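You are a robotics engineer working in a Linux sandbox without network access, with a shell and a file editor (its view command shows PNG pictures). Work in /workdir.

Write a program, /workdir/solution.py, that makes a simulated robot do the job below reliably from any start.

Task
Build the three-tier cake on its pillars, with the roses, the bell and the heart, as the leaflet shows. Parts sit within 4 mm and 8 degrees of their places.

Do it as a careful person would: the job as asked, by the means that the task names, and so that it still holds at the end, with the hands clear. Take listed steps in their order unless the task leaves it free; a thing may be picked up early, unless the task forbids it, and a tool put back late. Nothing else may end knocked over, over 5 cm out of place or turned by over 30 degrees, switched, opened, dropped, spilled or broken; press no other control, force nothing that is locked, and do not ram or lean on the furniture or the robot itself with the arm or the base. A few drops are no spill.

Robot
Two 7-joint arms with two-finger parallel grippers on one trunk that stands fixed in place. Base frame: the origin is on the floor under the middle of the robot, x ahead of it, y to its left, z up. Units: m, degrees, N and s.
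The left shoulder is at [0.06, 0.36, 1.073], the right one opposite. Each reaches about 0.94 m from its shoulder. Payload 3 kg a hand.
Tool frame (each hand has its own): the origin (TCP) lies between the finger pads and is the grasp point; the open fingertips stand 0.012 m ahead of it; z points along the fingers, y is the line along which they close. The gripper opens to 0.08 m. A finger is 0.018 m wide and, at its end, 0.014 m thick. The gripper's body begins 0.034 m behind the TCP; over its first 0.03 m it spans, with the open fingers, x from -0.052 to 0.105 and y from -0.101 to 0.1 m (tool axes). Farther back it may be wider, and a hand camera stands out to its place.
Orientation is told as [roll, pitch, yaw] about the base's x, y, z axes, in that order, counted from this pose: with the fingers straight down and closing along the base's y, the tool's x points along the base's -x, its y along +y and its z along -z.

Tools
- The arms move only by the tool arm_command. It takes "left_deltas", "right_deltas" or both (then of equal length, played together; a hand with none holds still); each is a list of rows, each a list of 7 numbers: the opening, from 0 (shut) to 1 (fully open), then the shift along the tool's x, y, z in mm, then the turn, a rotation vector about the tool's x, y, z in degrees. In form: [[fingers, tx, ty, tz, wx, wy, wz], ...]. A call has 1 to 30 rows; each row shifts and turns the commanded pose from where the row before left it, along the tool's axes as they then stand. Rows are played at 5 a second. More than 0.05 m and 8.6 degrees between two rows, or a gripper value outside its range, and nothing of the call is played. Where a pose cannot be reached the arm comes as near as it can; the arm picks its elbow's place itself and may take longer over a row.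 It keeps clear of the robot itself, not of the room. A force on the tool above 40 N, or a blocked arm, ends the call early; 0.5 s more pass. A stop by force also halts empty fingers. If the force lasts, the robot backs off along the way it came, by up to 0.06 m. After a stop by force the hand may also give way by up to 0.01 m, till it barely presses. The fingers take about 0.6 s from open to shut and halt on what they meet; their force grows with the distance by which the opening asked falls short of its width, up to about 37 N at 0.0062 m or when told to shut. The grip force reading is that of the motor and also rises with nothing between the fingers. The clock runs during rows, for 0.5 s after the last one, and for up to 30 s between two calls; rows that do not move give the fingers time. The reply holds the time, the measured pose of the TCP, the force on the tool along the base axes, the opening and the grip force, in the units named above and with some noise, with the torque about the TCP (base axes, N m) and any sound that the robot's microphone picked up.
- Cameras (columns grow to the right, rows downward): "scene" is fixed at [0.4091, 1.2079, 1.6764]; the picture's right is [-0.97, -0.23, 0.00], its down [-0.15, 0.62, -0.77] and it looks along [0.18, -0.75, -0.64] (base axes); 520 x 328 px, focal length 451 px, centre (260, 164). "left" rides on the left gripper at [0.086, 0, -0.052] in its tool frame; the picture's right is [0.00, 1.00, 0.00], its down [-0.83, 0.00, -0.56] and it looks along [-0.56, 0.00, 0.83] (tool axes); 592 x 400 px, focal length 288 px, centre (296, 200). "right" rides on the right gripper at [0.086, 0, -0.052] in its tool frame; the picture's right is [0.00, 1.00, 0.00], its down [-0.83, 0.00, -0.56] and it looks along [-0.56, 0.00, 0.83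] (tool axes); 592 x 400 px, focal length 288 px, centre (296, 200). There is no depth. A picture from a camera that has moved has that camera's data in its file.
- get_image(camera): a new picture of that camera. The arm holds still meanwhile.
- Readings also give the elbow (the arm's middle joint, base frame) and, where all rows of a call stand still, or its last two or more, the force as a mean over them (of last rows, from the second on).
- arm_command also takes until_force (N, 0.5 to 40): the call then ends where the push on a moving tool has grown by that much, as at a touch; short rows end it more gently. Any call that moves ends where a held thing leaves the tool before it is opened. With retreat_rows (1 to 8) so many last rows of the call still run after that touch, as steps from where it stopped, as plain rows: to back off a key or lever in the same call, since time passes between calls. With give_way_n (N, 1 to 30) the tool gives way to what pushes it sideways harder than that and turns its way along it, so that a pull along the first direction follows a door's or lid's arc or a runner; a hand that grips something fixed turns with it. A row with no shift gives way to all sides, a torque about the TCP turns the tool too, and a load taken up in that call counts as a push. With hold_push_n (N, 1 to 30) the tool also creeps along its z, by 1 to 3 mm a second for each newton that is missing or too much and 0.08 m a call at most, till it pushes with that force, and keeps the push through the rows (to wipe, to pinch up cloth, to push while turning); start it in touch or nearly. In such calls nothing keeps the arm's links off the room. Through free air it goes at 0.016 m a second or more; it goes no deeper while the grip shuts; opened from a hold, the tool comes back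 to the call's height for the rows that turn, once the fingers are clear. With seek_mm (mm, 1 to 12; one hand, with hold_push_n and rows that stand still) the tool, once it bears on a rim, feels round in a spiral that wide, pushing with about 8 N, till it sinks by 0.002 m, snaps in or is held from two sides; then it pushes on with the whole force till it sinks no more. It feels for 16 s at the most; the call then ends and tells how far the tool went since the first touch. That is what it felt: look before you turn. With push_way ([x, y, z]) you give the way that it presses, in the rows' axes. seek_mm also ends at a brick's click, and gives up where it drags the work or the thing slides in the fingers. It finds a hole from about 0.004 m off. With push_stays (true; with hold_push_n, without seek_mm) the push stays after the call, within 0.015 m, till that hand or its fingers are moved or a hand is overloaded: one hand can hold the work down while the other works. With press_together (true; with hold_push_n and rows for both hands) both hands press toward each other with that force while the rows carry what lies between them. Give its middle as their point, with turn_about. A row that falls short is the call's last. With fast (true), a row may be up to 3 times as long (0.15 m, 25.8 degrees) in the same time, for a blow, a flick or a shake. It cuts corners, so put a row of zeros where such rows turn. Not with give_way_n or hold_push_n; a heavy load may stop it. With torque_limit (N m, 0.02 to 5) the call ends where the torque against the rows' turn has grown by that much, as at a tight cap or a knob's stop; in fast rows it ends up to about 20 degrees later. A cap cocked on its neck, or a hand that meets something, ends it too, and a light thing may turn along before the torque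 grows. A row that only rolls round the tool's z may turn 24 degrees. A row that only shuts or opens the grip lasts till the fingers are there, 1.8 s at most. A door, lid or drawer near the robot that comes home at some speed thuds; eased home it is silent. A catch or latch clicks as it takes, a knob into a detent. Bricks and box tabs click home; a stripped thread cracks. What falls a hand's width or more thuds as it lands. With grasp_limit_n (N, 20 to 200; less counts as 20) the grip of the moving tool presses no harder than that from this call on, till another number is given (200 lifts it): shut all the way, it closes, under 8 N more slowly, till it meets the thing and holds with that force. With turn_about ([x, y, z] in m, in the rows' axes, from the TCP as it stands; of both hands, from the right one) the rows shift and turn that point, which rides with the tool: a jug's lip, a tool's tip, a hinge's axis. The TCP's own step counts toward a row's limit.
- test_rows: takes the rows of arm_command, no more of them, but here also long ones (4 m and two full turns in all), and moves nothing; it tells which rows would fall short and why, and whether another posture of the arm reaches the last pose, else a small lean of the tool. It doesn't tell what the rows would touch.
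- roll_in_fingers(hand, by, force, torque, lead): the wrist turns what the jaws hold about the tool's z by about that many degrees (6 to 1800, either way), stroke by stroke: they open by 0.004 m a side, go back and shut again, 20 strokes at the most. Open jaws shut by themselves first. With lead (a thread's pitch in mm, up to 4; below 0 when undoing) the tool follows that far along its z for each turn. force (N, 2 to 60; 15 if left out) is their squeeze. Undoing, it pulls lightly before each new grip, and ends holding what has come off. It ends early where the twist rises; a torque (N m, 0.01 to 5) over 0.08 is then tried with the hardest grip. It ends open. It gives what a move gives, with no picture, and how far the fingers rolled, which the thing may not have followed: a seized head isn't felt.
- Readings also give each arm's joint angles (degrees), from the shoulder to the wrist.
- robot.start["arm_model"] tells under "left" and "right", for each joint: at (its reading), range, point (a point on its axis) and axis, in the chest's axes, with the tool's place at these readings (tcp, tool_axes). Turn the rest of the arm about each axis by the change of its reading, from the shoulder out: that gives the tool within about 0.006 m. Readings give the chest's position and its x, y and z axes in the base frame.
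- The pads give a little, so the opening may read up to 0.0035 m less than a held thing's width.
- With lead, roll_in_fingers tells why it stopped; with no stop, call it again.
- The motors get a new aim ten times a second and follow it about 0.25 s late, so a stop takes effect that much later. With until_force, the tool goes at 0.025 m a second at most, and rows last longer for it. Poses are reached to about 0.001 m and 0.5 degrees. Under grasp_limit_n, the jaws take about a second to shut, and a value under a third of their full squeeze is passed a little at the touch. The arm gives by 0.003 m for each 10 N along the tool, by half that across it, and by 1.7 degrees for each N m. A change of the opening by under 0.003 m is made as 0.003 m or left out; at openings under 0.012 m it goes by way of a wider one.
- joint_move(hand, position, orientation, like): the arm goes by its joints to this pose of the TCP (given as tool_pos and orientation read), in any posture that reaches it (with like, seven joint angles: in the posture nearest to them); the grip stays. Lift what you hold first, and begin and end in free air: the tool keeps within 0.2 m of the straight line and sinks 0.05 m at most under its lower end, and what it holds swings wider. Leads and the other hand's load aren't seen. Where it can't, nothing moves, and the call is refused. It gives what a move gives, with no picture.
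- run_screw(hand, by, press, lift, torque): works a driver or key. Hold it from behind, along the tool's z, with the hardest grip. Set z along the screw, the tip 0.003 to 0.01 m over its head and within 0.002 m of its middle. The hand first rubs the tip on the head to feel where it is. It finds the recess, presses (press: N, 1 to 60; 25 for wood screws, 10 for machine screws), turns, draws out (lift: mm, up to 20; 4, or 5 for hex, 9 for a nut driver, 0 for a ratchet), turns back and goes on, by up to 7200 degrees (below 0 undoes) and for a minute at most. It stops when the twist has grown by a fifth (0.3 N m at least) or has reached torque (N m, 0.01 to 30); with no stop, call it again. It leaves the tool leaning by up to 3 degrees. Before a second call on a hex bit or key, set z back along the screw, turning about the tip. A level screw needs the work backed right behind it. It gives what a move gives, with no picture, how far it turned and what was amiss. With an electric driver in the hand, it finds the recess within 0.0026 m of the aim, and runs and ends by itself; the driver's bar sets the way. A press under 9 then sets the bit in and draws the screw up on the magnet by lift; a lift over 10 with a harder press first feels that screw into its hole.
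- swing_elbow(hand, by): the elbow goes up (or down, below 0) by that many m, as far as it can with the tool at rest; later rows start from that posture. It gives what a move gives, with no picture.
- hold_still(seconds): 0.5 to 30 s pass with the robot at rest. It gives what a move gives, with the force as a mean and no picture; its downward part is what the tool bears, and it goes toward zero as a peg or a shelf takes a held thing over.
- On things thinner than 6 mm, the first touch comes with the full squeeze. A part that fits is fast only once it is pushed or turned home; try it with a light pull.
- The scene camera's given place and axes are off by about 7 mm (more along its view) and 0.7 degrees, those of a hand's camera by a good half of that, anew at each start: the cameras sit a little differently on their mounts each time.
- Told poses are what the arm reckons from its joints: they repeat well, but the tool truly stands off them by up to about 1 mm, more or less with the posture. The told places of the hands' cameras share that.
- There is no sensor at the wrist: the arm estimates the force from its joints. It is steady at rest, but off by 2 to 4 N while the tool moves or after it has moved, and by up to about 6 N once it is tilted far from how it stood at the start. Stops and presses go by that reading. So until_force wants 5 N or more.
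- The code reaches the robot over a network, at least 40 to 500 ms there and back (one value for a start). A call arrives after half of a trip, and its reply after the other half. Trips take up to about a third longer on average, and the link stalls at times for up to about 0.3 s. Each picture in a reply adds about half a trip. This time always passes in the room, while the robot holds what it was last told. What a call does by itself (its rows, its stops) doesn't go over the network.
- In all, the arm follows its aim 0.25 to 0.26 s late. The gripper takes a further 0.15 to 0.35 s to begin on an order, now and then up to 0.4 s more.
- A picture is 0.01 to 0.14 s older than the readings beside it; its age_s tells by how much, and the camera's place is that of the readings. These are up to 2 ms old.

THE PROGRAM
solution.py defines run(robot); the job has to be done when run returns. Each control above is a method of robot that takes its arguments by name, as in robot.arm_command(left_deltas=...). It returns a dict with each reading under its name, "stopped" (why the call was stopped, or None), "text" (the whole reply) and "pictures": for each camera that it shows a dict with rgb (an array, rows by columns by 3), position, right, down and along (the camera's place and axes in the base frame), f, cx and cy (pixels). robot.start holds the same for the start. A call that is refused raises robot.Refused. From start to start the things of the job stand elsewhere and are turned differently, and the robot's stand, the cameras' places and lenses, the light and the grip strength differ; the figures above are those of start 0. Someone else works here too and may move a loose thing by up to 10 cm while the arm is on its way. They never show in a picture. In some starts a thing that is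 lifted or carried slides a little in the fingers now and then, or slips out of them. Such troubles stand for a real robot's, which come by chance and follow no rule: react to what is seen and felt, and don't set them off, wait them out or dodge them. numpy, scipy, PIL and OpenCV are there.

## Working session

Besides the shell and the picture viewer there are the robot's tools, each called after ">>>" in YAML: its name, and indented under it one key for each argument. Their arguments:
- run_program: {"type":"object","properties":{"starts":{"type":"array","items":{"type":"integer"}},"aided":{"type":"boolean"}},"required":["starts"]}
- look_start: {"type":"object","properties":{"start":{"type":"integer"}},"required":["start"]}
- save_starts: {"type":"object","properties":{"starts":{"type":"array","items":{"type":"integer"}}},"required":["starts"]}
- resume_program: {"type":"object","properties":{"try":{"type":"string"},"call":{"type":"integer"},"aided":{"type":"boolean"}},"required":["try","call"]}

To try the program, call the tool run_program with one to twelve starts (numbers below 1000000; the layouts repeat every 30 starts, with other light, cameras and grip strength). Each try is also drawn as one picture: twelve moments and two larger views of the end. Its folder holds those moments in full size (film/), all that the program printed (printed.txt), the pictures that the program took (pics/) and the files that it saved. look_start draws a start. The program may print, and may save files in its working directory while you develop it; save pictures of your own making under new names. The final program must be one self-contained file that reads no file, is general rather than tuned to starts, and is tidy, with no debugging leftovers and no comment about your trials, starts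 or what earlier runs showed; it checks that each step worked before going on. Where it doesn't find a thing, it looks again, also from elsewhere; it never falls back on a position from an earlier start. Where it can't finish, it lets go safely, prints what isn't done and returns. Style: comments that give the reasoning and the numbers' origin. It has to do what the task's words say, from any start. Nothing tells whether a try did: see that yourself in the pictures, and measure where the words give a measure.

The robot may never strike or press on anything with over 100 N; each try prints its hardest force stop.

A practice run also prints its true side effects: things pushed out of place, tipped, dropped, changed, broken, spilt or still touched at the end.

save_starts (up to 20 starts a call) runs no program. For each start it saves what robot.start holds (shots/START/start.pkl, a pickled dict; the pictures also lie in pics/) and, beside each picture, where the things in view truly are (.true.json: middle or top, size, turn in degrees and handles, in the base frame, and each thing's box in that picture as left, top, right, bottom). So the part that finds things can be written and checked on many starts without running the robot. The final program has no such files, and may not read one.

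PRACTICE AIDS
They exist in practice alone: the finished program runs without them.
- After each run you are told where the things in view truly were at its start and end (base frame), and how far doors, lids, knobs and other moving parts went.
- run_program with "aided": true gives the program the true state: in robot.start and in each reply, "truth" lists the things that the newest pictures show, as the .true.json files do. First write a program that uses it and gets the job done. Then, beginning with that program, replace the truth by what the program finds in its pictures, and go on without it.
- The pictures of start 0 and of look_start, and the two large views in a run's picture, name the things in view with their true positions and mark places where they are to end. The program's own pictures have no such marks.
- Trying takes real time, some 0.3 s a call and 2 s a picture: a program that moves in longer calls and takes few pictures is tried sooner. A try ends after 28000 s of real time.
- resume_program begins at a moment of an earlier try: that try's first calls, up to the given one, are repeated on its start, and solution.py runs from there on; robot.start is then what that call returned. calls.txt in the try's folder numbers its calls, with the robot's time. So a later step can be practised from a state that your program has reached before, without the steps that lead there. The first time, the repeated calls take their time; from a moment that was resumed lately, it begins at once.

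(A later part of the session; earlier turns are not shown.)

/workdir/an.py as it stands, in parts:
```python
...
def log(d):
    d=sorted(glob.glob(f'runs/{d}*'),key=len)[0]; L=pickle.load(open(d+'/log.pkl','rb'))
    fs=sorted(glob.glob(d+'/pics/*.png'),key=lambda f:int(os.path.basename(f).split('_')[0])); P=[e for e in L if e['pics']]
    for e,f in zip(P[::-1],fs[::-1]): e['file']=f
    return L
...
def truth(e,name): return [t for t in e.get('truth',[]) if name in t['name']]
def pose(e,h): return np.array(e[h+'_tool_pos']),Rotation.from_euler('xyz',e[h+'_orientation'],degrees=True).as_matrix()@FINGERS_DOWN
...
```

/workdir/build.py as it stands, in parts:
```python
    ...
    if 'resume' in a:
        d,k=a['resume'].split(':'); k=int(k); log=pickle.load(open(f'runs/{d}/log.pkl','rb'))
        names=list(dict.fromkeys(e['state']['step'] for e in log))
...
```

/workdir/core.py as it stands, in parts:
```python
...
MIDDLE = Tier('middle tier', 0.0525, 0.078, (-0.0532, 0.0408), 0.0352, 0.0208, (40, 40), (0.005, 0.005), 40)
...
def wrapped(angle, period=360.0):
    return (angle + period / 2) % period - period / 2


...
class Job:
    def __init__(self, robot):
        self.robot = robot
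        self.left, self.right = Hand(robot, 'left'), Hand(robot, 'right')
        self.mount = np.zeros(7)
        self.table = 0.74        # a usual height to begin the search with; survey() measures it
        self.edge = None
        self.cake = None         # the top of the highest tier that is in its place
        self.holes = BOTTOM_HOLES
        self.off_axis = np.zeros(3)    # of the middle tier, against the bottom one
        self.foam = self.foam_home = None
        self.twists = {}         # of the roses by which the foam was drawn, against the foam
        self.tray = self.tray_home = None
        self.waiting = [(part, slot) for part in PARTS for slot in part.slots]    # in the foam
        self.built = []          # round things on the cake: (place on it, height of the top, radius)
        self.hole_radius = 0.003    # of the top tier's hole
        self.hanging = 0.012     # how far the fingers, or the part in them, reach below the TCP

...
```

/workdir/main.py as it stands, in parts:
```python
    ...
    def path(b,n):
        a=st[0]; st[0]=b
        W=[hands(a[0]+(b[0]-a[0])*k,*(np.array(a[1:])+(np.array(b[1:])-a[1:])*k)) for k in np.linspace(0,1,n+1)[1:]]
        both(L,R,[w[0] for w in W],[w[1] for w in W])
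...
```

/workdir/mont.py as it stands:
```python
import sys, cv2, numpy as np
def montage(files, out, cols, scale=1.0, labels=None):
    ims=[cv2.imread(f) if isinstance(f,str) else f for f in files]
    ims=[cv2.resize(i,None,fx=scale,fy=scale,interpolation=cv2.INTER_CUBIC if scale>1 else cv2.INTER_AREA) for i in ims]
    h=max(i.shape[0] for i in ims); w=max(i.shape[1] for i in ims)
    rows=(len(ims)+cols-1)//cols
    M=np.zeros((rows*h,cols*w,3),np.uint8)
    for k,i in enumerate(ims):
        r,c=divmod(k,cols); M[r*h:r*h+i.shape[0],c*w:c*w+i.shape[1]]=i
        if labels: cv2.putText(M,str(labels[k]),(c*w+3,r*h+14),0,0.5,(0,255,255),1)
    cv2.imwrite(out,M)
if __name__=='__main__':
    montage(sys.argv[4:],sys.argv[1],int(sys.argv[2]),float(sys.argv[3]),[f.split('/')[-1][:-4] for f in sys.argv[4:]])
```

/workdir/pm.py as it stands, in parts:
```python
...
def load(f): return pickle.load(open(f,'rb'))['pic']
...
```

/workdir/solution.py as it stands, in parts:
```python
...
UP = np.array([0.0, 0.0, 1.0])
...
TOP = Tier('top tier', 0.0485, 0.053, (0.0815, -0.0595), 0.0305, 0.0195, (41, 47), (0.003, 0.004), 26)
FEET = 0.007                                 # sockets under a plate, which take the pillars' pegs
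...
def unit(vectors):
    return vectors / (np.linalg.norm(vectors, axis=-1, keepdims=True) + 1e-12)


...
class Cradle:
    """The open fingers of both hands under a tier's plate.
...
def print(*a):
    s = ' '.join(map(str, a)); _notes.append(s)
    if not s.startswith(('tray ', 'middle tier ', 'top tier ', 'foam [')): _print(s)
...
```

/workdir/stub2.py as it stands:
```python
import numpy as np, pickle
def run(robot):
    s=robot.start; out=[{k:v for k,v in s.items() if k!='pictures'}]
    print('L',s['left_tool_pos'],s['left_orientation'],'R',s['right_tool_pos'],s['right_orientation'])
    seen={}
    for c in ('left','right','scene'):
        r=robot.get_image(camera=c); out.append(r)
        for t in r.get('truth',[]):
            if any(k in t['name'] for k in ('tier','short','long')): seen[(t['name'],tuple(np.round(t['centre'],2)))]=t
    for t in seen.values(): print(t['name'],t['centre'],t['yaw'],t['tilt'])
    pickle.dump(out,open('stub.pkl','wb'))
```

```bash
cd /workdir && cat > t66.py <<'E'
from an import *
import sys,core; sys.modules['solution']=core
def centre_of(e,tier,inside=0.0055):
    rim=np.sqrt(tier.plate**2-0.04**2); out=[]
    for h in ('left','right'):
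        p,R=pose(e,h); w=unit(R[:,2]*[1,1,0]); out.append(p+R@Cradle.CORNER+(rim-inside)*w+UP*(tier.height/2-FEET))
    return out
if __name__=='__main__':
  for d in sys.argv[1:]:
    L=log(d); print(d)
    for e in L:
        if e['state']['step']=='the top tier' and 'cradle' in e and e['call']=='arm_command' and e['stack'][0]=='go':
            t=truth(e,'top cake'); l,r=centre_of(e,TOP); c=(l+r)/2
            print(e['n'],e['stack'][1][:8],'l-r',((l-r)*1000).round(1),'tier',*([((t[0]['centre']-c)*1000).round(1),t[0]['yaw'],'hold',round(e['cradle'][0][1]-90),'tilt',t[0]['tilt']] if t else []),np.round(e['right_joint angles']).astype(int)[4:])
E
python3 t66.py 062_start102 062_start99; python3 - <<'E'
from t66 import *
e=pickle.load(open('runs/061_start102/stub.pkl','rb'))[0]
print(centre_of(e,TOP),e['right_joint angles'])
E
cp stub2.py solution.py; ls runs/061_start102/pics
```

```text
062_start102
419 take_up l-r [104.1  65.7  -5.5] tier [  6.1 -14.6 -54.7] -136.0 hold -136 tilt 0 [-72  38 -86]
420 take_up l-r [39.2 25.  -2.6] tier [  2.6  -4.7 -16.1] -136.0 hold -136 tilt 0 [-69  38 -94]
422 take_up l-r [10.3  7.6  0.7] tier [ 0.5 -0.5  1.2] -136.0 hold -136 tilt 0 [ -65   40 -102]
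423 take_up l-r [ 4.1  3.4 -0.6] tier [ 1.  -0.3  0.6] -136.0 hold -136 tilt 0 [ -53   39 -106]
425 take_up l-r [ 3.4  4.9 -1.3] tier [ 2.1 -0.5  0. ] -136.0 hold -136 tilt 1 [ -55   38 -103]
427 take_up l-r [ 3.5  4.9 -0.7] tier [ 1.  -1.1 -0.1] -135.0 hold -136 tilt 0 [-64  33 -89]
428 take_up l-r [ 0.9  2.6 -1. ] tier [ 2.3 -1.3 -0.3] -136.0 hold -136 tilt 1 [-63  33 -90]
429 take_up l-r [ 1.1  3.  -1.6] tier [ 2.1 -1.1  0.4] -137.0 hold -136 tilt 1 [-76  31 -70]
432 set_tier l-r [ 1.9  3.  -1.1] tier [ 2.5 -1.2 -0.3] -137.0 hold -136 tilt 1 [-73  32 -78]
433 set_tier l-r [ 1.6  3.  -1.7] tier [ 3.   0.2 -0. ] -112.0 hold -136 tilt 1 [-121   -5  -45]
434 set_tier l-r [ 1.3  2.9 -2.5] tier [ 3.6  1.8 -0.1] -88.0 hold -111 tilt 2 [ -67    8 -190]
435 set_down l-r [ 0.9  2.9 -1.7] tier [ 3.7  2.  -0.8] -88.0 hold -86 tilt 1 [ -67    6 -192]
437 set_down l-r [ 0.3  3.6 -2.5] tier [ 3.7  2.2 -0.7] -88.0 hold -86 tilt 2 [ -68    6 -190]
439 set_down l-r [ 1.4  3.7 -2. ] tier [ 4.2  2.4 -0.6] -89.0 hold -86 tilt 1 [ -68    5 -190]
441 set_down l-r [ 1.5  3.7 -1.7] tier [ 3.7  1.6 -0.1] -89.0 hold -86 tilt 1 [ -68    5 -190]
442 set_down l-r [ 0.6  3.7 -7.6] tier [ 4.3  3.6 -0.3] -89.0 hold -86 tilt 5 [ -68    5 -190]
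443 set_down l-r [ 5.6 25.4 -7.3] tier [ 6.3  5.4 -4. ] -88.0 hold -86 tilt 0 [ -69    3 -188]
445 centre l-r [13.2 69.1 -6.4] tier [ 11.1   5.7 -15.4] -86.0 hold -86 tilt 0 [ -71    1 -183]
446 centre l-r [ 9.1 52.2 68.7] tier [  5.1   2.  -56.5] -86.0 hold -86 tilt 0 [ -69    3 -186]
448 centre l-r [11.5 59.5 69.1] tier [  6.7   5.9 -56.4] -86.0 hold -86 tilt 0 [ -70    2 -185]
062_start99
425 take_up l-r [105.5  65.   -5.7] tier [  4.8 -15.6 -53.3] -139.0 hold -139 tilt 0 [-82  38 -78]
426 take_up l-r [40.4 24.8 -1.7] tier [  1.3  -5.2 -15. ] -139.0 hold -139 tilt 0 [-80  37 -83]
428 take_up l-r [10.9  6.9  0.5] tier [ 0.2 -0.6  2.5] -139.0 hold -139 tilt 0 [-79  36 -87]
429 take_up l-r [3.  2.5 0.8] tier [-0.4 -1.2  2.1] -139.0 hold -139 tilt 0 [-79  37 -88]
431 take_up l-r [3.1 2.2 0.7] tier [ 0.1 -0.8  0.3] -139.0 hold -139 tilt 0 [-78  37 -88]
433 take_up l-r [2.6 1.5 0.7] tier [ 0.8 -0.5  0.5] -140.0 hold -139 tilt 0 [-86  36 -77]
434 take_up l-r [-0.8 -0.2  1. ] tier [ 1.1 -0.9  0.7] -141.0 hold -139 tilt 0 [-86  36 -77]
435 take_up l-r [1.5 0.4 1.4] tier [ 2.  -0.4  1.3] -142.0 hold -139 tilt 1 [-102   39  -60]
438 set_tier l-r [ 1.7 -0.3  1.8] tier [ 1.6 -0.4  1.3] -142.0 hold -139 tilt 1 [-94  40 -69]
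439 set_tier l-r [1.  2.1 1.3] tier [1.5 1.  1.4] -117.0 hold -139 tilt 0 [-127    3  -57]
440 set_tier l-r [ 0.2  2.3 -0.8] tier [1.9 2.  0.6] -92.0 hold -114 tilt 1 [ -64   10 -196]
441 set_down l-r [ 0.3  2.3 -1. ] tier [1.8 2.7 1. ] -92.0 hold -90 tilt 1 [ -64    8 -197]
443 set_down l-r [ 0.1  2.1 -1.1] tier [1.6 2.6 1.1] -92.0 hold -90 tilt 1 [ -65    8 -197]
445 set_down l-r [ 0.2  2.4 -0.9] tier [0.8 2.8 1. ] -92.0 hold -90 tilt 1 [ -65    8 -196]
447 set_down l-r [ 0.3  2.4 -0.9] tier [1.6 2.3 0.6] -92.0 hold -90 tilt 1 [ -65    8 -196]
448 set_down l-r [ 0.2  2.3 -1.4] tier [1.4 2.8 1.3] -92.0 hold -90 tilt 1 [ -65    8 -197]
449 set_down l-r [-0.2  0.8 -5.6] tier [1.8 4.1 0.8] -92.0 hold -90 tilt 4 [ -65    8 -197]
450 set_down l-r [ 4.6 22.7 -5.6] tier [ 3.7  5.  -2.1] -89.0 hold -90 tilt 0 [ -66    5 -193]
452 centre l-r [12.4 65.3 -5.5] tier [  9.6   3.6 -13.2] -88.0 hold -90 tilt 0 [ -68    3 -189]
453 centre l-r [ 7.5 47.6 71. ] tier [  4.8  -1.8 -54.7] -88.0 hold -90 tilt 0 [ -66    5 -192]
455 centre l-r [ 5.3 43.  71.5] tier [  4.6  -3.2 -53.3] -89.0 hold -90 tilt 0 [ -66    6 -193]
457 centre l-r [10.8 54.7 71. ] tier [  7.2   2.6 -54.5] -89.0 hold -90 tilt 0 [ -67    4 -190]
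[array([0.725 , 0.228 , 0.9583]), array([0.7247, 0.2252, 0.9566])] [-2.3, 87.4, 67.8, 69.8, -67.2, 6.2, -192.6]
498_left.json
498_left.png
499_right.json
499_right.png
500_scene.json
500_scene.png
```

>>> resume_program:
  try: "060_start102"
  call: 434
  aided: true

```text
start 102: the program ran to its end; ended at 722 s after 3 calls; force stops 0; side effects: tc top is still touched; picture: runs/063_start102/film.png
truly, at the start (base frame, m): bottom cake tier middle [0.727, 0.225, 0.773], turned -86.0 degrees; middle cake tier middle [0.647, 0.594, 0.794], turned -87.0 degrees; top cake tier middle [0.787, 0.501, 0.792], turned -87.0 degrees; large sugar rose middle [0.606, 0.021, 0.766], turned -89.0 degrees; small sugar rose middle [0.663, 0.022, 0.764], turned -89.0 degrees; short pillar middle [0.779, 0.024, 0.78], turned -89.0 degrees; long pillar middle [0.839, 0.025, 0.789], turned -89.0 degrees; large sugar rose middle [0.607, -0.041, 0.766], turned -89.0 degrees; small sugar rose middle [0.664, -0.04, 0.764], turned -89.0 degrees; short pillar middle [0.78, -0.038, 0.78], turned -89.0 degrees; long pillar middle [0.84, -0.037, 0.789], turned -89.0 degrees; large sugar rose middle [0.608, -0.103, 0.766], turned -89.0 degrees; small sugar rose middle [0.665, -0.102, 0.764], turned -89.0 degrees; short pillar middle [0.781, -0.1, 0.78], turned -89.0 degrees; long pillar middle [0.841, -0.099, 0.789], turned -89.0 degrees; large sugar rose middle [0.609, -0.165, 0.766], turned -89.0 degrees
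truly, at the end (base frame, m): bottom cake tier middle [0.727, 0.225, 0.773], turned -86.0 degrees; middle cake tier middle [0.727, 0.224, 0.868], turned -86.0 degrees; top cake tier middle [0.589, 0.362, 0.862], turned -136.0 degrees; small sugar rose middle [0.775, 0.228, 0.893], turned -85.0 degrees; short pillar middle [0.753, 0.202, 0.895], turned -86.0 degrees; long pillar middle [0.76, 0.264, 0.802], turned -87.0 degrees; large sugar rose middle [0.722, 0.297, 0.806], turned -85.0 degrees; small sugar rose middle [0.724, 0.272, 0.893], turned -86.0 degrees; short pillar middle [0.702, 0.247, 0.895], turned -86.0 degrees; small sugar rose middle [0.731, 0.177, 0.893], turned -86.0 degrees; short pillar middle [0.705, 0.2, 0.895], turned -86.0 degrees; long pillar middle [0.688, 0.258, 0.802], turned -87.0 degrees; large sugar rose middle [0.655, 0.221, 0.806], turned -86.0 degrees; small sugar rose middle [0.68, 0.221, 0.893], turned -86.0 degrees; short pillar middle [0.748, 0.25, 0.895], turned -86.0 degrees; sugar bell middle [0.726, 0.225, 0.809], turned -87.0 degrees
L [0.6088, 0.3862, 0.8347] [-0.1, 63.8, 44.9] R [0.5611, 0.3574, 0.833] [-0.9, 64.0, -165.4]
bottom cake tier [0.727, 0.225, 0.773] -86.0 0
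middle cake tier [0.727, 0.224, 0.868] -86.0 0
top cake tier [0.589, 0.362, 0.862] -136.0 2
short pillar [0.753, 0.202, 0.895] -86.0 0
long pillar [0.76, 0.264, 0.802] -87.0 0
short pillar [0.702, 0.247, 0.895] -86.0 0
long pillar [0.765, 0.191, 0.802] -87.0 0
short pillar [0.705, 0.2, 0.895] -86.0 0
long pillar [0.688, 0.258, 0.802] -87.0 0
short pillar [0.748, 0.25, 0.895] -86.0 0
```

```bash
cd /workdir && python3 - <<'E'
from t66 import *
e=pickle.load(open('runs/063_start102/stub.pkl','rb'))[0]
print(centre_of(e,TOP),e['right_joint angles'])
ims=[cv2.imread(f) for f in sorted(glob.glob('runs/063_start102/pics/*t.png'))+sorted(glob.glob('runs/061_start102/pics/*t.png'))]
montage([i[::-1,::-1].copy() for i in ims],'v/a.png',2,1.0,['lift L','lift R','hover L','hover R'])
E
grep -n "def find_holes" -B2 -A45 src/b_see.py
```

```text
[array([0.5894, 0.3668, 0.8629]), array([0.5875, 0.3647, 0.8612])] [63.4, 71.8, -9.4, 52.1, -81.0, 34.4, -68.1]
83-
84-
85:def find_holes(view, around, half):
86-    """Rows of (x, y, z, mark, radius) for the holes in a level surface through `around`."""
87-    brightness = view.brightness()
88-    plan, grid = view.plan(brightness, Place(around, 0), half, 0.0006)
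89-    # Closing over 17 mm fills the holes but keeps the soft, wide shadows of the hand.
90-    ground = cv2.morphologyEx(cv2.GaussianBlur(plan, (0, 0), 1), cv2.MORPH_CLOSE, np.ones((29, 29)))
91-    holes = []
92-    for centre, radius in blobs((plan < 0.7 * ground) & (ground > 45), grid, 0.0015, 0.008):
93-        rim = trace_rim(view, brightness, centre, radius)
94-        if rim and 0.002 < rim[1] < 0.007:
95-            holes.append((*rim[0], SMALL if rim[1] < 0.0042 else LARGE, rim[1]))
96-    return np.array(holes).reshape(-1, 5)
97-
98-
99-def find_roses(view, around, half):
100-    """Rows like those of find_holes for the heads of roses whose tips are at the height of `around`."""
101-    roses = []
102-    for mark, part in ((PINK, LARGE_ROSE), (YELLOW, SMALL_ROSE)):
103-        plan, grid = view.plan(view.colour(mark), Place(around + UP * ROSE_MIDDLE[mark], 0), half, 0.0008)
104-        solid = cv2.morphologyEx((plan > 0.5).astype(np.uint8), cv2.MORPH_CLOSE, np.ones((5, 5)))
105-        for centre, radius in blobs(solid, grid, 0.42 * part.width, 0.68 * part.width):
106-            if view.shows(Place(centre, 0).points(radius * np.r_[np.eye(2), -np.eye(2)]), 0).all():
107-                roses.append((*centre, mark, radius))
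108-    return np.array(roses).reshape(-1, 5)
109-
110-
111-Match = namedtuple('Match', 'place seen known error')
112-
113-
114-def matches(marks, pattern, z, slack):
115-    """Every way to lay the pattern on two or more of the marks, those with the most marks first."""
116-    seen, known = marks[:, 0] + 1j * marks[:, 1], pattern[:, 0] + 1j * pattern[:, 1]
117-    alike = marks[:, 3, None] == pattern[:, 2]
118-    spans = known[None] - known[:, None]
119-    found = {}
120-    for i, j in combinations(range(len(seen)), 2):
121-        span = seen[j] - seen[i]
122-        fitting = np.outer(alike[i], alike[j]) & (abs(abs(spans) - abs(span)) < slack) & (spans != 0)
123-        for a, b in np.argwhere(fitting):
124-            laid = (known - (known[a] + known[b]) / 2) * np.exp(1j * np.angle(span / spans[a, b]))
125-            pairs = np.argwhere(alike & (abs(laid + (seen[i] + seen[j]) / 2 - seen[:, None]) < slack))
126-            found[pairs.tobytes()] = pairs.T
127-    result = []
128-    for which, whose in found.values():
129-        p, q = seen[which], known[whose]
130-        turn = np.exp(1j * np.angle(np.vdot(q - q.mean(), p - p.mean())))Traceback (most recent call last):
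  File "<stdin>", line 5, in <module>
  File "/workdir/mont.py", line 10, in montage
    if labels: cv2.putText(M,str(labels[k]),(c*w+3,r*h+14),0,0.5,(0,255,255),1)
                                 ~~~~~~^^^
IndexError: list index out of range
```

View /workdir/v/a.png

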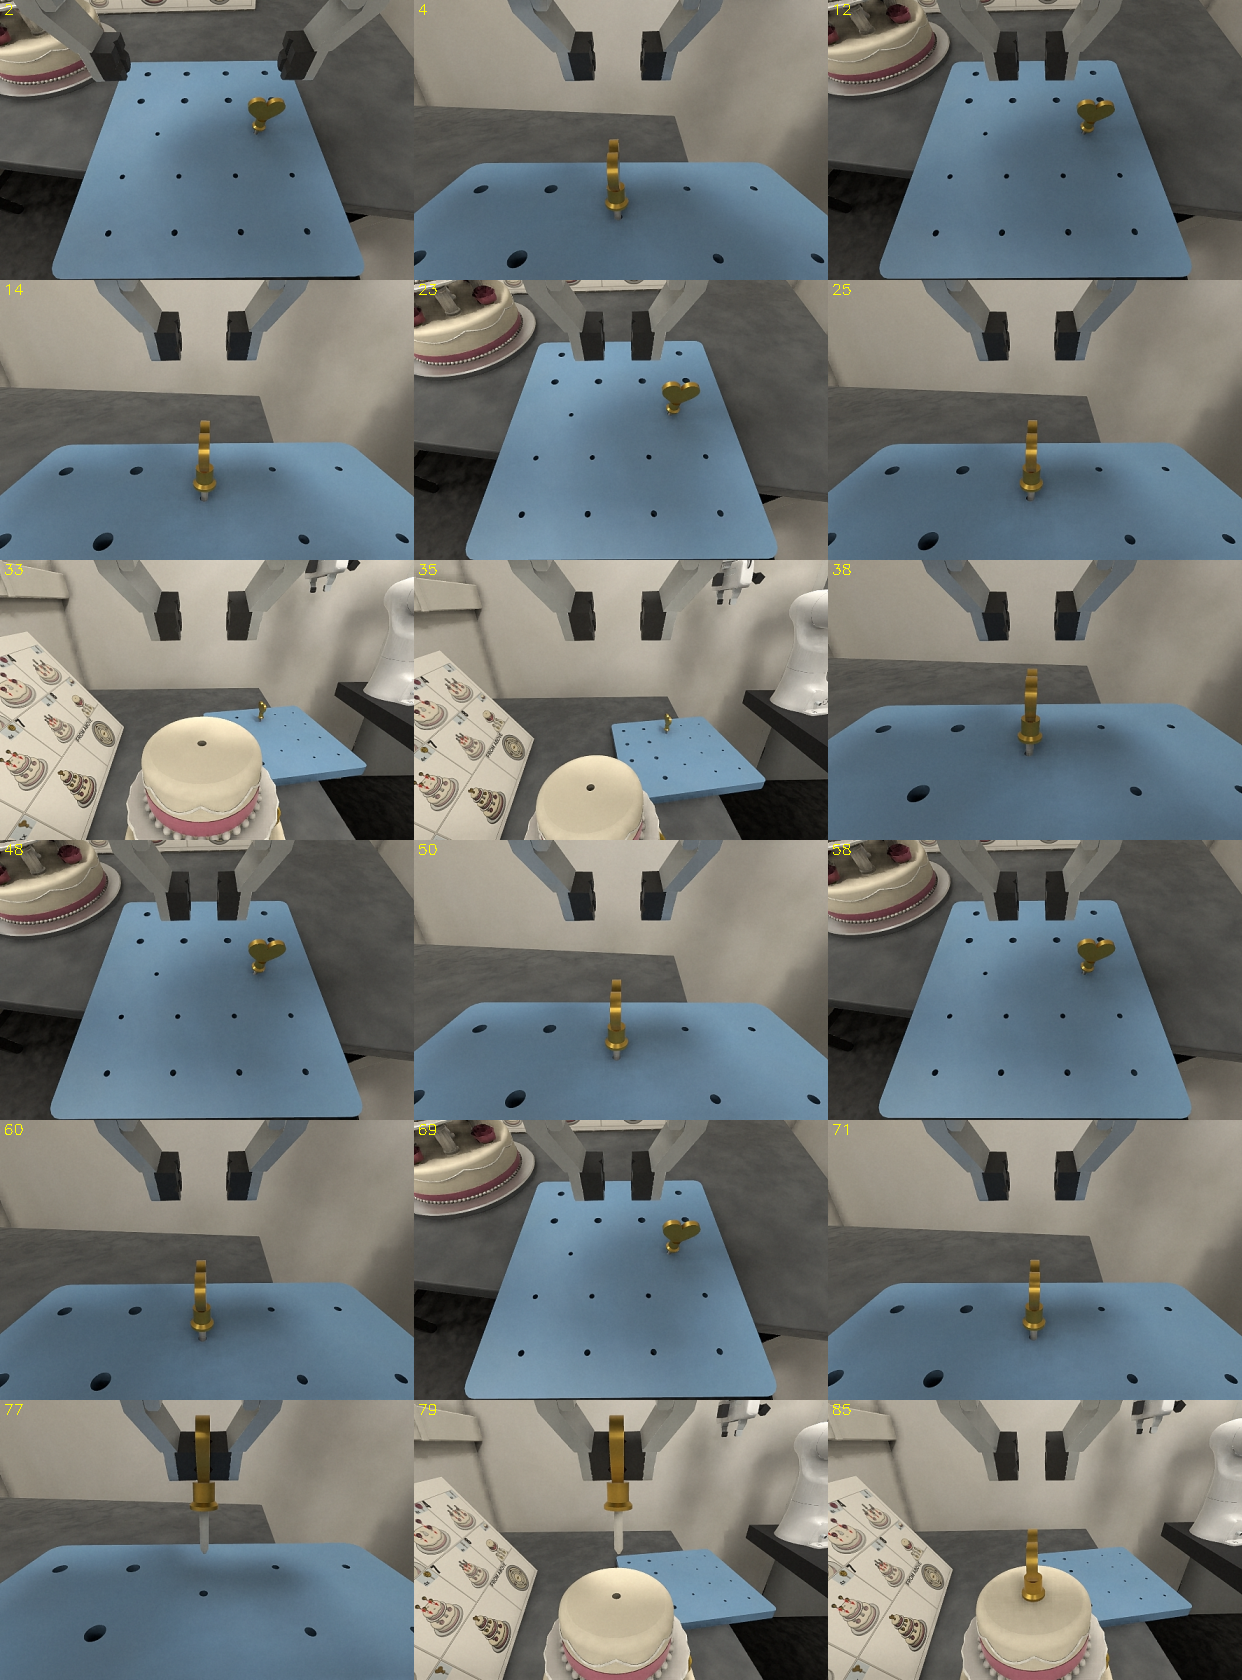

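```bash
cd /workdir && ls runs/063_start102/pics && python3 - <<'E'
from t66 import *
fs=sorted(glob.glob('runs/063_start102/pics/*t.png'))[-2:]+sorted(glob.glob('runs/061_start102/pics/*t.png'))[-2:]
print(fs)
montage([cv2.imread(f)[::-1,::-1].copy() for f in fs],'v/b.png',2,1.0,['lift L','lift R','hover L','hover R'])
E
```

```text
487_left.json
487_left.png
488_left.json
488_left.png
489_right.json
489_right.png
490_scene.json
490_scene.png
['runs/063_start102/pics/488_left.png', 'runs/063_start102/pics/489_right.png', 'runs/061_start102/pics/498_left.png', 'runs/061_start102/pics/499_right.png']
```

View /workdir/v/b.png

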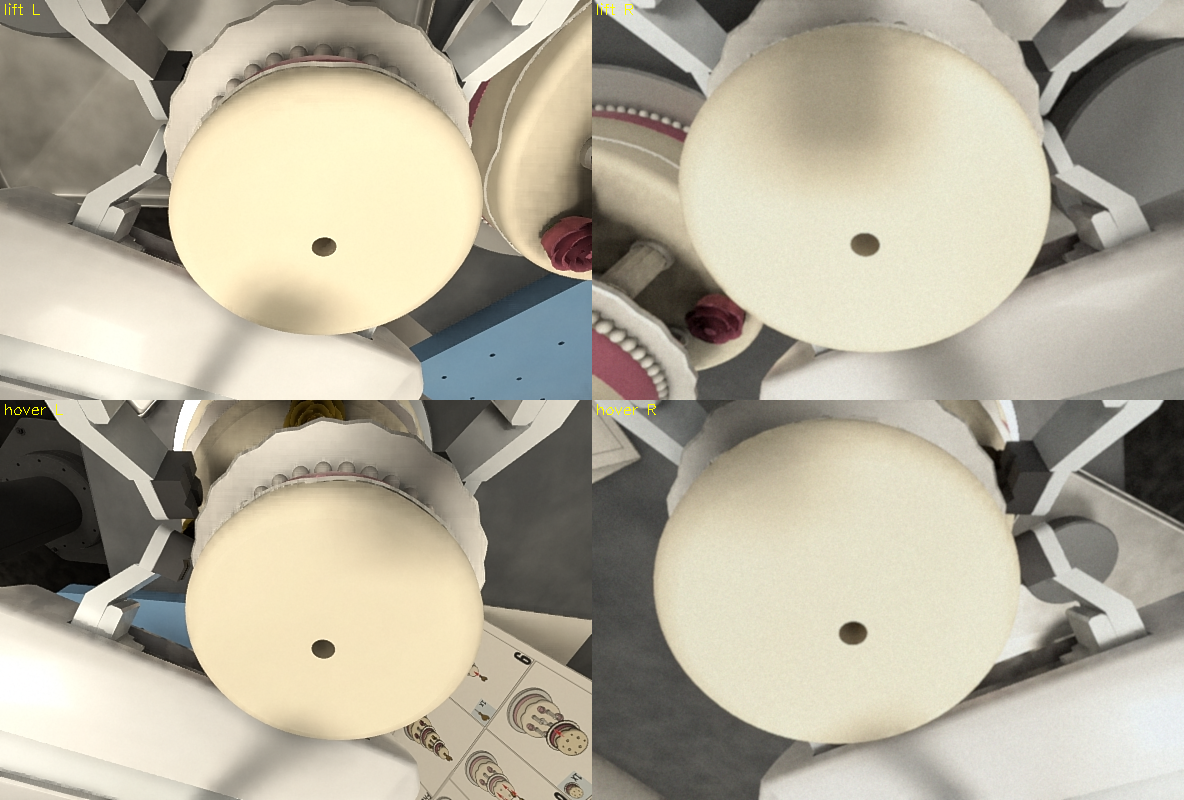

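```bash
cd /workdir && cat > t67.py <<'E'
from t66 import *
ds=[d for d in sorted(glob.glob(sys.argv[1])) if os.path.exists(d+'/log.pkl')]
tier,step,nm=(TOP,'the top tier','top cake') if len(sys.argv)<3 else (MIDDLE,'the middle tier','middle cake')
for d in ds:
    try: L=pickle.load(open(d+'/log.pkl','rb'))
    except Exception: continue
    es=[e for e in L if e.get('state',{}).get('step')==step and 'cradle' in e and e['call']=='arm_command' and e['stack'][0]=='go']
    car=[i for i,e in enumerate(es) if e['stack'][1]=='set_tier']
    if not car or len(es[0]['cradle'][0])!=6: continue
    o=''
    for i in [car[0]-4,car[0]-3,car[0]-2,car[0]-1]+car[-2:]+[car[-1]+1]:
        if i>=len(es): continue
        e=es[i]; l,r=centre_of(e,tier); wl,wr=[unit(pose(e,h)[1][:,2]*[1,1,0]) for h in('left','right')]
        op=unit(wl+wr); ac=unit(wr-wl); t=truth(e,nm)
        o+=f" |{(l-r)@ac*1000:4.1f}"+(f" {(t[0]['centre']-(l+r)/2)@op*1000:4.1f} t{t[0]['tilt']}" if t else '')
    sd=[e for e in es if e['stack'][1]=='set_down']
    if sd:
        h=sd[-1]['cradle'][0]; seat=sd[-1]['state']['cake'][0]; o+=f"  hole {-(h[0]-seat)[:2]@op[:2]*1000:4.1f} {-(h[0]-seat)[:2]@ac[:2]*1000:4.1f} n{len(sd)}"
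        t=truth(sd[0],nm)
        if t: o+=f" yaw {wrapped(t[0]['yaw']-h[1],90):.0f}"
    print(d[5:].replace('_start','/').ljust(8),o)
E
echo "gap(mm) [offset to open side, tilt] at: lift9, lowpitch, snug, lift70, half carry, carried, hover"; python3 t67.py 'runs/0[3-6]*' | tail -n 75
```

```text
gap(mm) [offset to open side, tilt] at: lift9, lowpitch, snug, lift70, half carry, carried, hover
032/0     | 4.5  1.4 t1 | 3.9  1.3 t1 |-0.0  1.6 t1 | 1.7  1.0 t2 |66.9  9.0 t0 |249.8 33.8 t0  hole  0.9 -2.4 n5 yaw 0
032/12    | 3.9  1.1 t1 | 3.2  0.8 t1 |-1.1  1.3 t1 | 1.6  1.8 t1 | 1.4  1.7 t1 | 2.0  1.2 t1 | 1.7  1.8 t1  hole  1.4 -2.2 n41 yaw 5
033/0     | 4.0  1.8 t0 | 3.2  1.9 t0 |-0.9  1.8 t1 | 2.0  1.6 t2 | 1.6  1.5 t0 |265.8 36.0 t0  hole  0.2 -2.3 n5 yaw 0
033/10    | 4.0  0.4 t1 | 3.3  0.4 t0 |-1.0 -0.0 t1 | 1.3  0.8 t2 | 1.4  0.2 t1 |266.0 34.6 t0  hole  1.8 -2.3 n5 yaw 0
033/14    | 4.5  1.5 t1 | 3.0  1.3 t1 |-0.1  1.8 t2 | 1.0  2.5 t2 | 2.5  5.7 t2 |267.0 33.4 t0  hole  4.2 -1.3 n5 yaw 4
033/16    | 3.7  0.7 t0 | 2.7  0.7 t0 |-0.8  1.3 t1 | 1.1  1.9 t1 | 1.6  1.9 t1 |265.8 35.2 t0  hole  1.9 -1.3 n5 yaw 1
033/19    | 3.6  1.2 t1 | 4.0 -0.1 t1 |-0.1  1.3 t1 | 1.1  1.5 t2 | 2.0  0.6 t1 |265.9 36.4 t0  hole  1.4 -0.5 n5 yaw -1
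033/25    | 4.5  1.1 t0 | 3.3  0.3 t0 | 0.5  0.6 t0 | 1.9 -0.0 t1 | 1.3  1.3 t1 |265.1 35.1 t0  hole  1.3  2.0 n5 yaw -2
033/3     | 4.1 -0.2 t1 | 4.1 -0.1 t1 | 0.6 -0.5 t1 | 2.0  0.0 t2 | 1.2 -0.2 t2 |266.0 36.0 t0  hole -1.1 -1.0 n7 yaw -0
036/34    | 4.3  0.6 t1 | 4.0  0.4 t1 | 0.1  0.3 t1 | 1.8  0.1 t1 | 1.7  0.7 t0 | 1.7  1.4 t0 | 1.8  1.1 t0  hole  1.6  0.4 n5 yaw -2
036/36    | 4.2  1.4 t0 | 3.5  1.3 t0 |-0.1  1.7 t0 | 1.7  2.1 t1 | 2.2  1.3 t0 | 2.9  1.0 t0 | 3.2  1.5 t0  hole  1.0  1.9 n5 yaw -1
036/37    | 4.4  1.0 t0 | 3.1  1.9 t0 |-0.5  2.0 t1 | 2.0  1.5 t1 | 1.3  1.7 t0 | 2.0  0.7 t0 | 2.1  0.8 t1  hole  1.5 -0.3 n5 yaw 1
036/39    | 4.0  1.1 t1 | 3.4  1.4 t1 |-0.8  1.2 t1 | 0.8  1.6 t2 | 1.6  0.7 t1 | 2.0  0.7 t2 | 1.6  0.5 t1  hole  1.1 -2.2 n5 yaw 1
036/41    | 4.0  0.6 t2 | 3.0  1.1 t1 |-0.6  1.8 t1 | 1.3  1.6 t2 | 2.2  0.8 t1 | 2.3  1.2 t1 | 2.4  1.0 t1  hole  1.3 -2.1 n5 yaw 0
036/43    | 4.3  0.2 t1 | 3.4  0.8 t1 | 0.4  0.3 t1 | 1.5  0.6 t1 | 1.4  0.9 t1 | 1.4  0.8 t1 | 1.5  0.6 t1  hole  1.4 -1.5 n6 yaw -0
036/45    | 4.0  1.3 t2 | 2.1  1.9 t1 |-0.4  1.2 t1 | 1.5  1.7 t2 | 0.9  1.4 t1 | 1.2  1.8 t1 | 1.0  1.4 t1  hole  2.5 -2.0 n5 yaw 0
036/47    | 4.4  0.3 t1 | 2.8  1.5 t1 |-0.3  1.2 t1 | 1.6  2.0 t1 | 1.6  1.3 t1 | 1.4  0.9 t1 | 1.4  1.2 t1  hole  1.6 -2.0 n5 yaw 0
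038/31    | 4.3  0.1 t1 | 3.6  0.3 t1 |-0.1  0.7 t1 | 1.2  0.8 t1 | 1.1  1.2 t1 | 2.0  0.6 t1 | 1.2  0.9 t1  hole  1.3 -2.5 n5 yaw -0
038/32    | 4.0  0.9 t0 | 3.3  1.7 t0 |-0.6  2.3 t0 | 0.8  2.0 t1 | 0.4  2.0 t1 | 1.6  1.5 t0 | 1.7  1.2 t0  hole  1.2  1.3 n6 yaw -2
038/38    | 3.2 -0.1 t0 | 2.7  0.3 t0 | 0.0 -0.0 t1 | 1.4 -0.1 t1 | 1.4  0.3 t1 | 1.5  1.6 t0 | 1.3  0.8 t0  hole  1.1  0.0 n6 yaw 1
038/48    | 4.3  0.7 t0 | 3.2 -0.3 t1 |-0.2  0.2 t0 | 1.3 -0.1 t1 | 1.6  0.4 t0 | 2.0 -1.2 t1 | 1.7 -2.2 t1  hole -0.3  1.6 n5 yaw -2
038/51    | 4.3  0.7 t1 | 3.4  1.4 t1 |-0.3  1.6 t1 | 1.3  1.9 t1 | 1.0  1.6 t2 | 1.7  1.2 t0 | 1.9  1.5 t0  hole  1.0 -0.3 n5 yaw 1
038/52    | 4.0  1.3 t1 | 3.4  1.9 t0 |-0.3  1.7 t0 | 1.8  1.9 t1 | 1.9  1.8 t1 | 2.2  2.3 t1 | 2.1  2.2 t1  hole  1.8  2.2 n6 yaw -3
038/53    | 4.2  1.4 t1 | 3.4  1.3 t1 |-0.2  1.0 t1 | 1.8  1.5 t1 | 1.8  1.1 t1 | 1.8  1.0 t1 | 1.8  1.9 t1  hole  1.2 -1.9 n5 yaw 0
038/54    | 3.4  0.6 t0 | 3.6 -0.4 t0 |-0.7  0.5 t0 | 1.6  0.9 t1 | 1.5 -0.1 t1 | 2.9  0.8 t0 | 2.5  0.3 t0  hole  0.2  1.3 n5 yaw -2
038/56    | 4.1 -0.0 t1 | 2.9  0.1 t0 | 0.1  0.7 t0 | 1.9  0.8 t1 | 1.9  1.0 t1 | 1.3  1.0 t1 | 2.2  1.3 t1  hole  1.8  0.4 n5 yaw -2
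038/57    | 4.3  0.8 t1 | 3.0  0.5 t1 |-0.6  0.8 t1 | 1.9  1.2 t2 | 1.2  1.1 t1 | 1.7  1.6 t2 | 1.3  1.2 t2  hole  2.4 -1.9 n5 yaw 1
038/58    | 3.7  0.3 t1 | 2.3  0.5 t1 |-0.6  0.9 t0 | 1.5  0.3 t1 | 0.9  1.5 t1 | 1.5  0.3 t1 | 1.5  0.6 t1  hole -0.6 -2.0 n6 yaw 0
038/59    | 4.1  0.6 t1 | 3.3  0.6 t1 |-0.5  0.8 t1 | 1.9  0.9 t2 | 1.4  1.3 t1 | 2.1  0.9 t1 | 2.3  1.0 t1  hole  1.6 -1.6 n5 yaw 0
039/60    | 3.9 | 3.1 | 0.6 | 0.3 | 1.2 | 2.2 | 2.3  hole  0.6 -0.6 n5
039/61    | 3.9 | 3.1 |-0.6 | 1.8 | 1.9 | 1.9 | 1.6  hole  1.3 -2.7 n5
039/62    | 4.3 | 3.6 | 0.2 | 1.7 | 1.3 | 2.1 | 2.2  hole  1.5  0.4 n5
039/63    | 4.4 | 2.7 |-0.8 | 1.3 | 1.0 | 1.3 | 1.6  hole  1.5 -1.3 n7
039/65    | 4.5 | 3.3 |-0.2 | 2.0 | 1.4 | 1.7 | 1.7  hole  1.0  0.5 n5
039/67    | 4.1 | 3.2 |-0.2 | 1.2 | 1.7 | 1.7 | 1.4  hole  1.2  0.4 n5
039/68    | 3.9 | 2.8 |-0.6 | 1.7 | 1.8 | 2.0 | 2.3  hole  1.8 -0.4 n5
039/69    | 4.1 | 3.3 |-0.4 | 1.7 | 1.9 | 1.5 | 1.7  hole -0.3  0.8 n5
043/72    | 5.2 | 5.5 | 2.1 | 2.2 | 3.0 | 2.9 | 3.0  hole  0.6 -0.5 n5
043/73    | 4.1 | 4.0 |-0.1 | 1.1 | 1.4 | 2.2 | 2.3  hole  2.0 -1.4 n5
043/75    | 4.0 | 2.7 | 0.1 | 1.3 | 1.0 | 2.3 | 2.6  hole  1.9 -1.5 n7
043/76    | 4.0 | 3.4 | 0.2 | 1.5 | 1.4 | 1.8 | 1.8  hole  1.7 -2.9 n5
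043/77    | 4.0 | 2.8 | 0.2 | 1.4 | 1.4 | 1.2 | 1.5  hole  2.6 -0.4 n6
043/78    | 4.4 | 3.0 |-0.3 | 1.6 | 1.6 | 2.4 | 2.8  hole  2.2 -1.3 n5
043/79    | 4.3 | 2.8 |-0.4 | 1.5 | 1.9 | 0.9 | 1.2  hole  1.1  0.3 n5
043/80    | 3.9 | 3.7 | 0.4 | 1.5 | 1.3 | 2.4 | 2.1  hole  2.2 -2.3 n6
043/81    | 4.5 | 2.8 |-0.4 | 1.3 | 1.0 | 1.4 | 1.5  hole  1.9 -1.8 n5
043/82    | 4.2 | 2.8 |-0.6 | 1.6 | 1.7 | 1.7 | 1.7  hole -0.1  1.6 n6
043/83    | 3.7 | 2.6 |-0.6 | 1.0 | 1.0 | 1.9 | 1.5  hole  2.5 -0.5 n5
046/3     | 4.1  1.4 t1 | 3.2  1.1 t0 |-0.3  0.8 t0 | 1.7  0.9 t1 | 1.5  1.5 t1 | 0.9  0.9 t1 | 1.3  1.1 t1  hole  0.0  0.0 n4 yaw -1
048/10    | 2.7  0.8 t1 | 1.7  0.4 t0 | 0.2 -0.3 t0 | 2.2 -0.6 t1 | 2.1  0.1 t0 | 1.5 -0.1 t0 | 1.7 -0.0 t0  hole -0.0 -1.7 n6 yaw -1
048/14    | 4.7  0.4 t1 | 3.4  2.0 t1 | 0.4  1.8 t2 | 1.0  2.3 t2 | 1.5  1.8 t1 | 2.3  1.7 t1 | 2.4  1.3 t1  hole  1.1 -1.5 n5 yaw 3
050/84    | 4.0 | 2.6 |-0.2 | 1.3 | 1.4 | 1.7 | 1.4  hole  0.6 -1.9 n5
050/85    | 4.7 | 3.6 | 0.4 | 2.2 | 2.7 | 2.6 | 2.5  hole  0.8  1.1 n7
050/86    | 4.4 | 4.0 | 0.4 | 1.5 | 1.0 | 1.9 | 2.0  hole  2.2 -2.3 n6
050/87    | 3.8 | 3.4 | 0.0 | 1.2 | 1.7 | 0.8 | 1.2  hole -0.6 -0.3 n5
050/88    | 4.5 | 3.7 | 0.2 | 2.2 | 1.8 | 2.1 | 2.2  hole  2.5  0.8 n5
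050/89    | 4.3 | 3.4 |-0.1 | 1.7 | 1.8 | 2.2 | 2.2  hole  1.8  0.1 n5
050/90    | 3.9 | 3.0 |-0.4 | 1.4 | 0.6 | 1.8 | 2.0  hole -0.4 -1.4 n5
050/91    | 3.8 | 2.3 |-0.6 | 1.5 | 2.1 | 2.3 | 2.2  hole -1.0 -1.1 n5
050/92    | 3.8 | 4.0 | 0.4 | 1.0 | 0.8 | 1.7 | 1.8  hole  2.4 -1.4 n5
050/93    | 3.8 | 2.4 |-0.4 | 1.8 | 1.7 | 1.2 | 1.8  hole  2.4 -0.7 n5
050/94    | 4.3 | 3.5 | 0.6 | 1.6 | 1.7 | 1.9 | 2.1  hole  1.4 -1.1 n6
050/95    | 4.3 | 3.3 |-0.3 | 2.0 | 1.3 | 1.7 | 1.6  hole  4.0  1.1 n5
053/16    | 4.2 | 3.2 |-0.4 | 1.3 | 1.5 | 2.4
054/16    | 4.4 | 3.1 |-0.1 | 1.8 | 1.4 | 2.2 | 2.3
055/16    | 4.4 | 3.7 |-0.4 | 2.4 | 1.8 | 2.4 | 2.5
056/16    | 4.1 | 3.4 |-0.1 | 1.7 | 1.3 | 2.3 | 0.8
057/16    | 3.9 | 2.8 |-1.0 | 1.5 | 0.4 | 0.7 | 2.7  hole  0.0  0.0 n1
062/102   | 5.4  1.5 t1 | 5.6  1.4 t0 | 2.1  2.3 t1 | 2.5  2.0 t1 | 3.4  2.3 t1 | 3.1  3.3 t2 | 3.0  3.4 t1  hole  3.2  1.1 n6 yaw -2
062/99    | 3.8  0.7 t0 | 3.0  0.9 t0 |-0.8  1.3 t0 | 1.5  1.4 t1 | 2.3  0.7 t0 | 2.3  1.5 t1 | 2.3  1.3 t1  hole  1.1  2.6 n7 yaw -2
```

```bash
cd /workdir && ls && wc -l src/*.py && diff -rq src src_060; cat build.py
```

```text
an.py
build.py
cl0.npy
core.py
e.py
e1.py
e2.py
e3.py
e4.py
e47.py
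e48.py
e49.py
e50.py
e51.py
ed.py
ev.py
exp1.py
exp2.py
exp3.py
exp4.py
fall.py
foams.pkl
geo.py
kin.py
lay.pkl
lib0.py
main.py
mont.py
pics
pm.py
q.py
runs
shots
side.py
solution.py
src
src_033
src_038
src_043
src_046
src_050
src_052
src_060
start0
stub.py
stub2.py
t1.py
t10.py
t11.py
t12.py
t13.py
t14.py
t15.py
t16.py
t17.py
t2.py
t20.py
t21.py
t22.py
t23.py
t24.py
t25.py
t26.py
t27.py
t28.py
t29.py
t3.py
t30.py
t31.py
t32.py
t33.py
t4.py
t40.py
t41.pkl
t41.py
t42.py
t43.py
t44.py
t45.py
t46.py
t5.py
t50.py
t51.py
t52.py
t53.py
t54.py
t55.py
t56.py
t57.py
t58.py
t59.py
t6.py
t60.py
t61.py
t62.py
t63.py
t64.py
t65.py
t66.py
t67.py
t7.py
t8.py
t9.py
tip.npy
tip.py
v
   205 src/a_base.py
   346 src/b_see.py
   313 src/c_move.py
   808 src/d_job.py
    32 src/x_drop.py
    42 src/x_fall.py
    71 src/x_hand.py
     3 src/x_lean.py
    48 src/x_pivot.py
    64 src/z_dev.py
  1932 total
"""build.py [final | last=N | resume=DIR:stepindex]"""
import sys,pickle,numpy as np
a=dict(x.split('=') if '=' in x else (x,1) for x in sys.argv[1:])
s=''.join(open(f'src/{n}.py').read() for n in ('a_base','b_see','c_move','d_job'))
open('core.py','w').write(s)
if 'x' in a: s+=open(f"src/x_{a['x']}.py").read()
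if 'final' not in a:
    res=None
    if 'resume' in a:
        d,k=a['resume'].split(':'); k=int(k); log=pickle.load(open(f'runs/{d}/log.pkl','rb'))
        names=list(dict.fromkeys(e['state']['step'] for e in log))
        i=[e['state']['step'] for e in log].index(names[k]); res=(k+int(a.get('off',0)),log[i]['state']); print('resume at call',log[i]['n']-1,names[k])
    s+=f"\nfrom numpy import array\n_RESUME={res!r}\n_LAST={a.get('last')}\n"+open('src/z_dev.py').read()
open('solution.py','w').write(s); compile(s,'s','exec')
```

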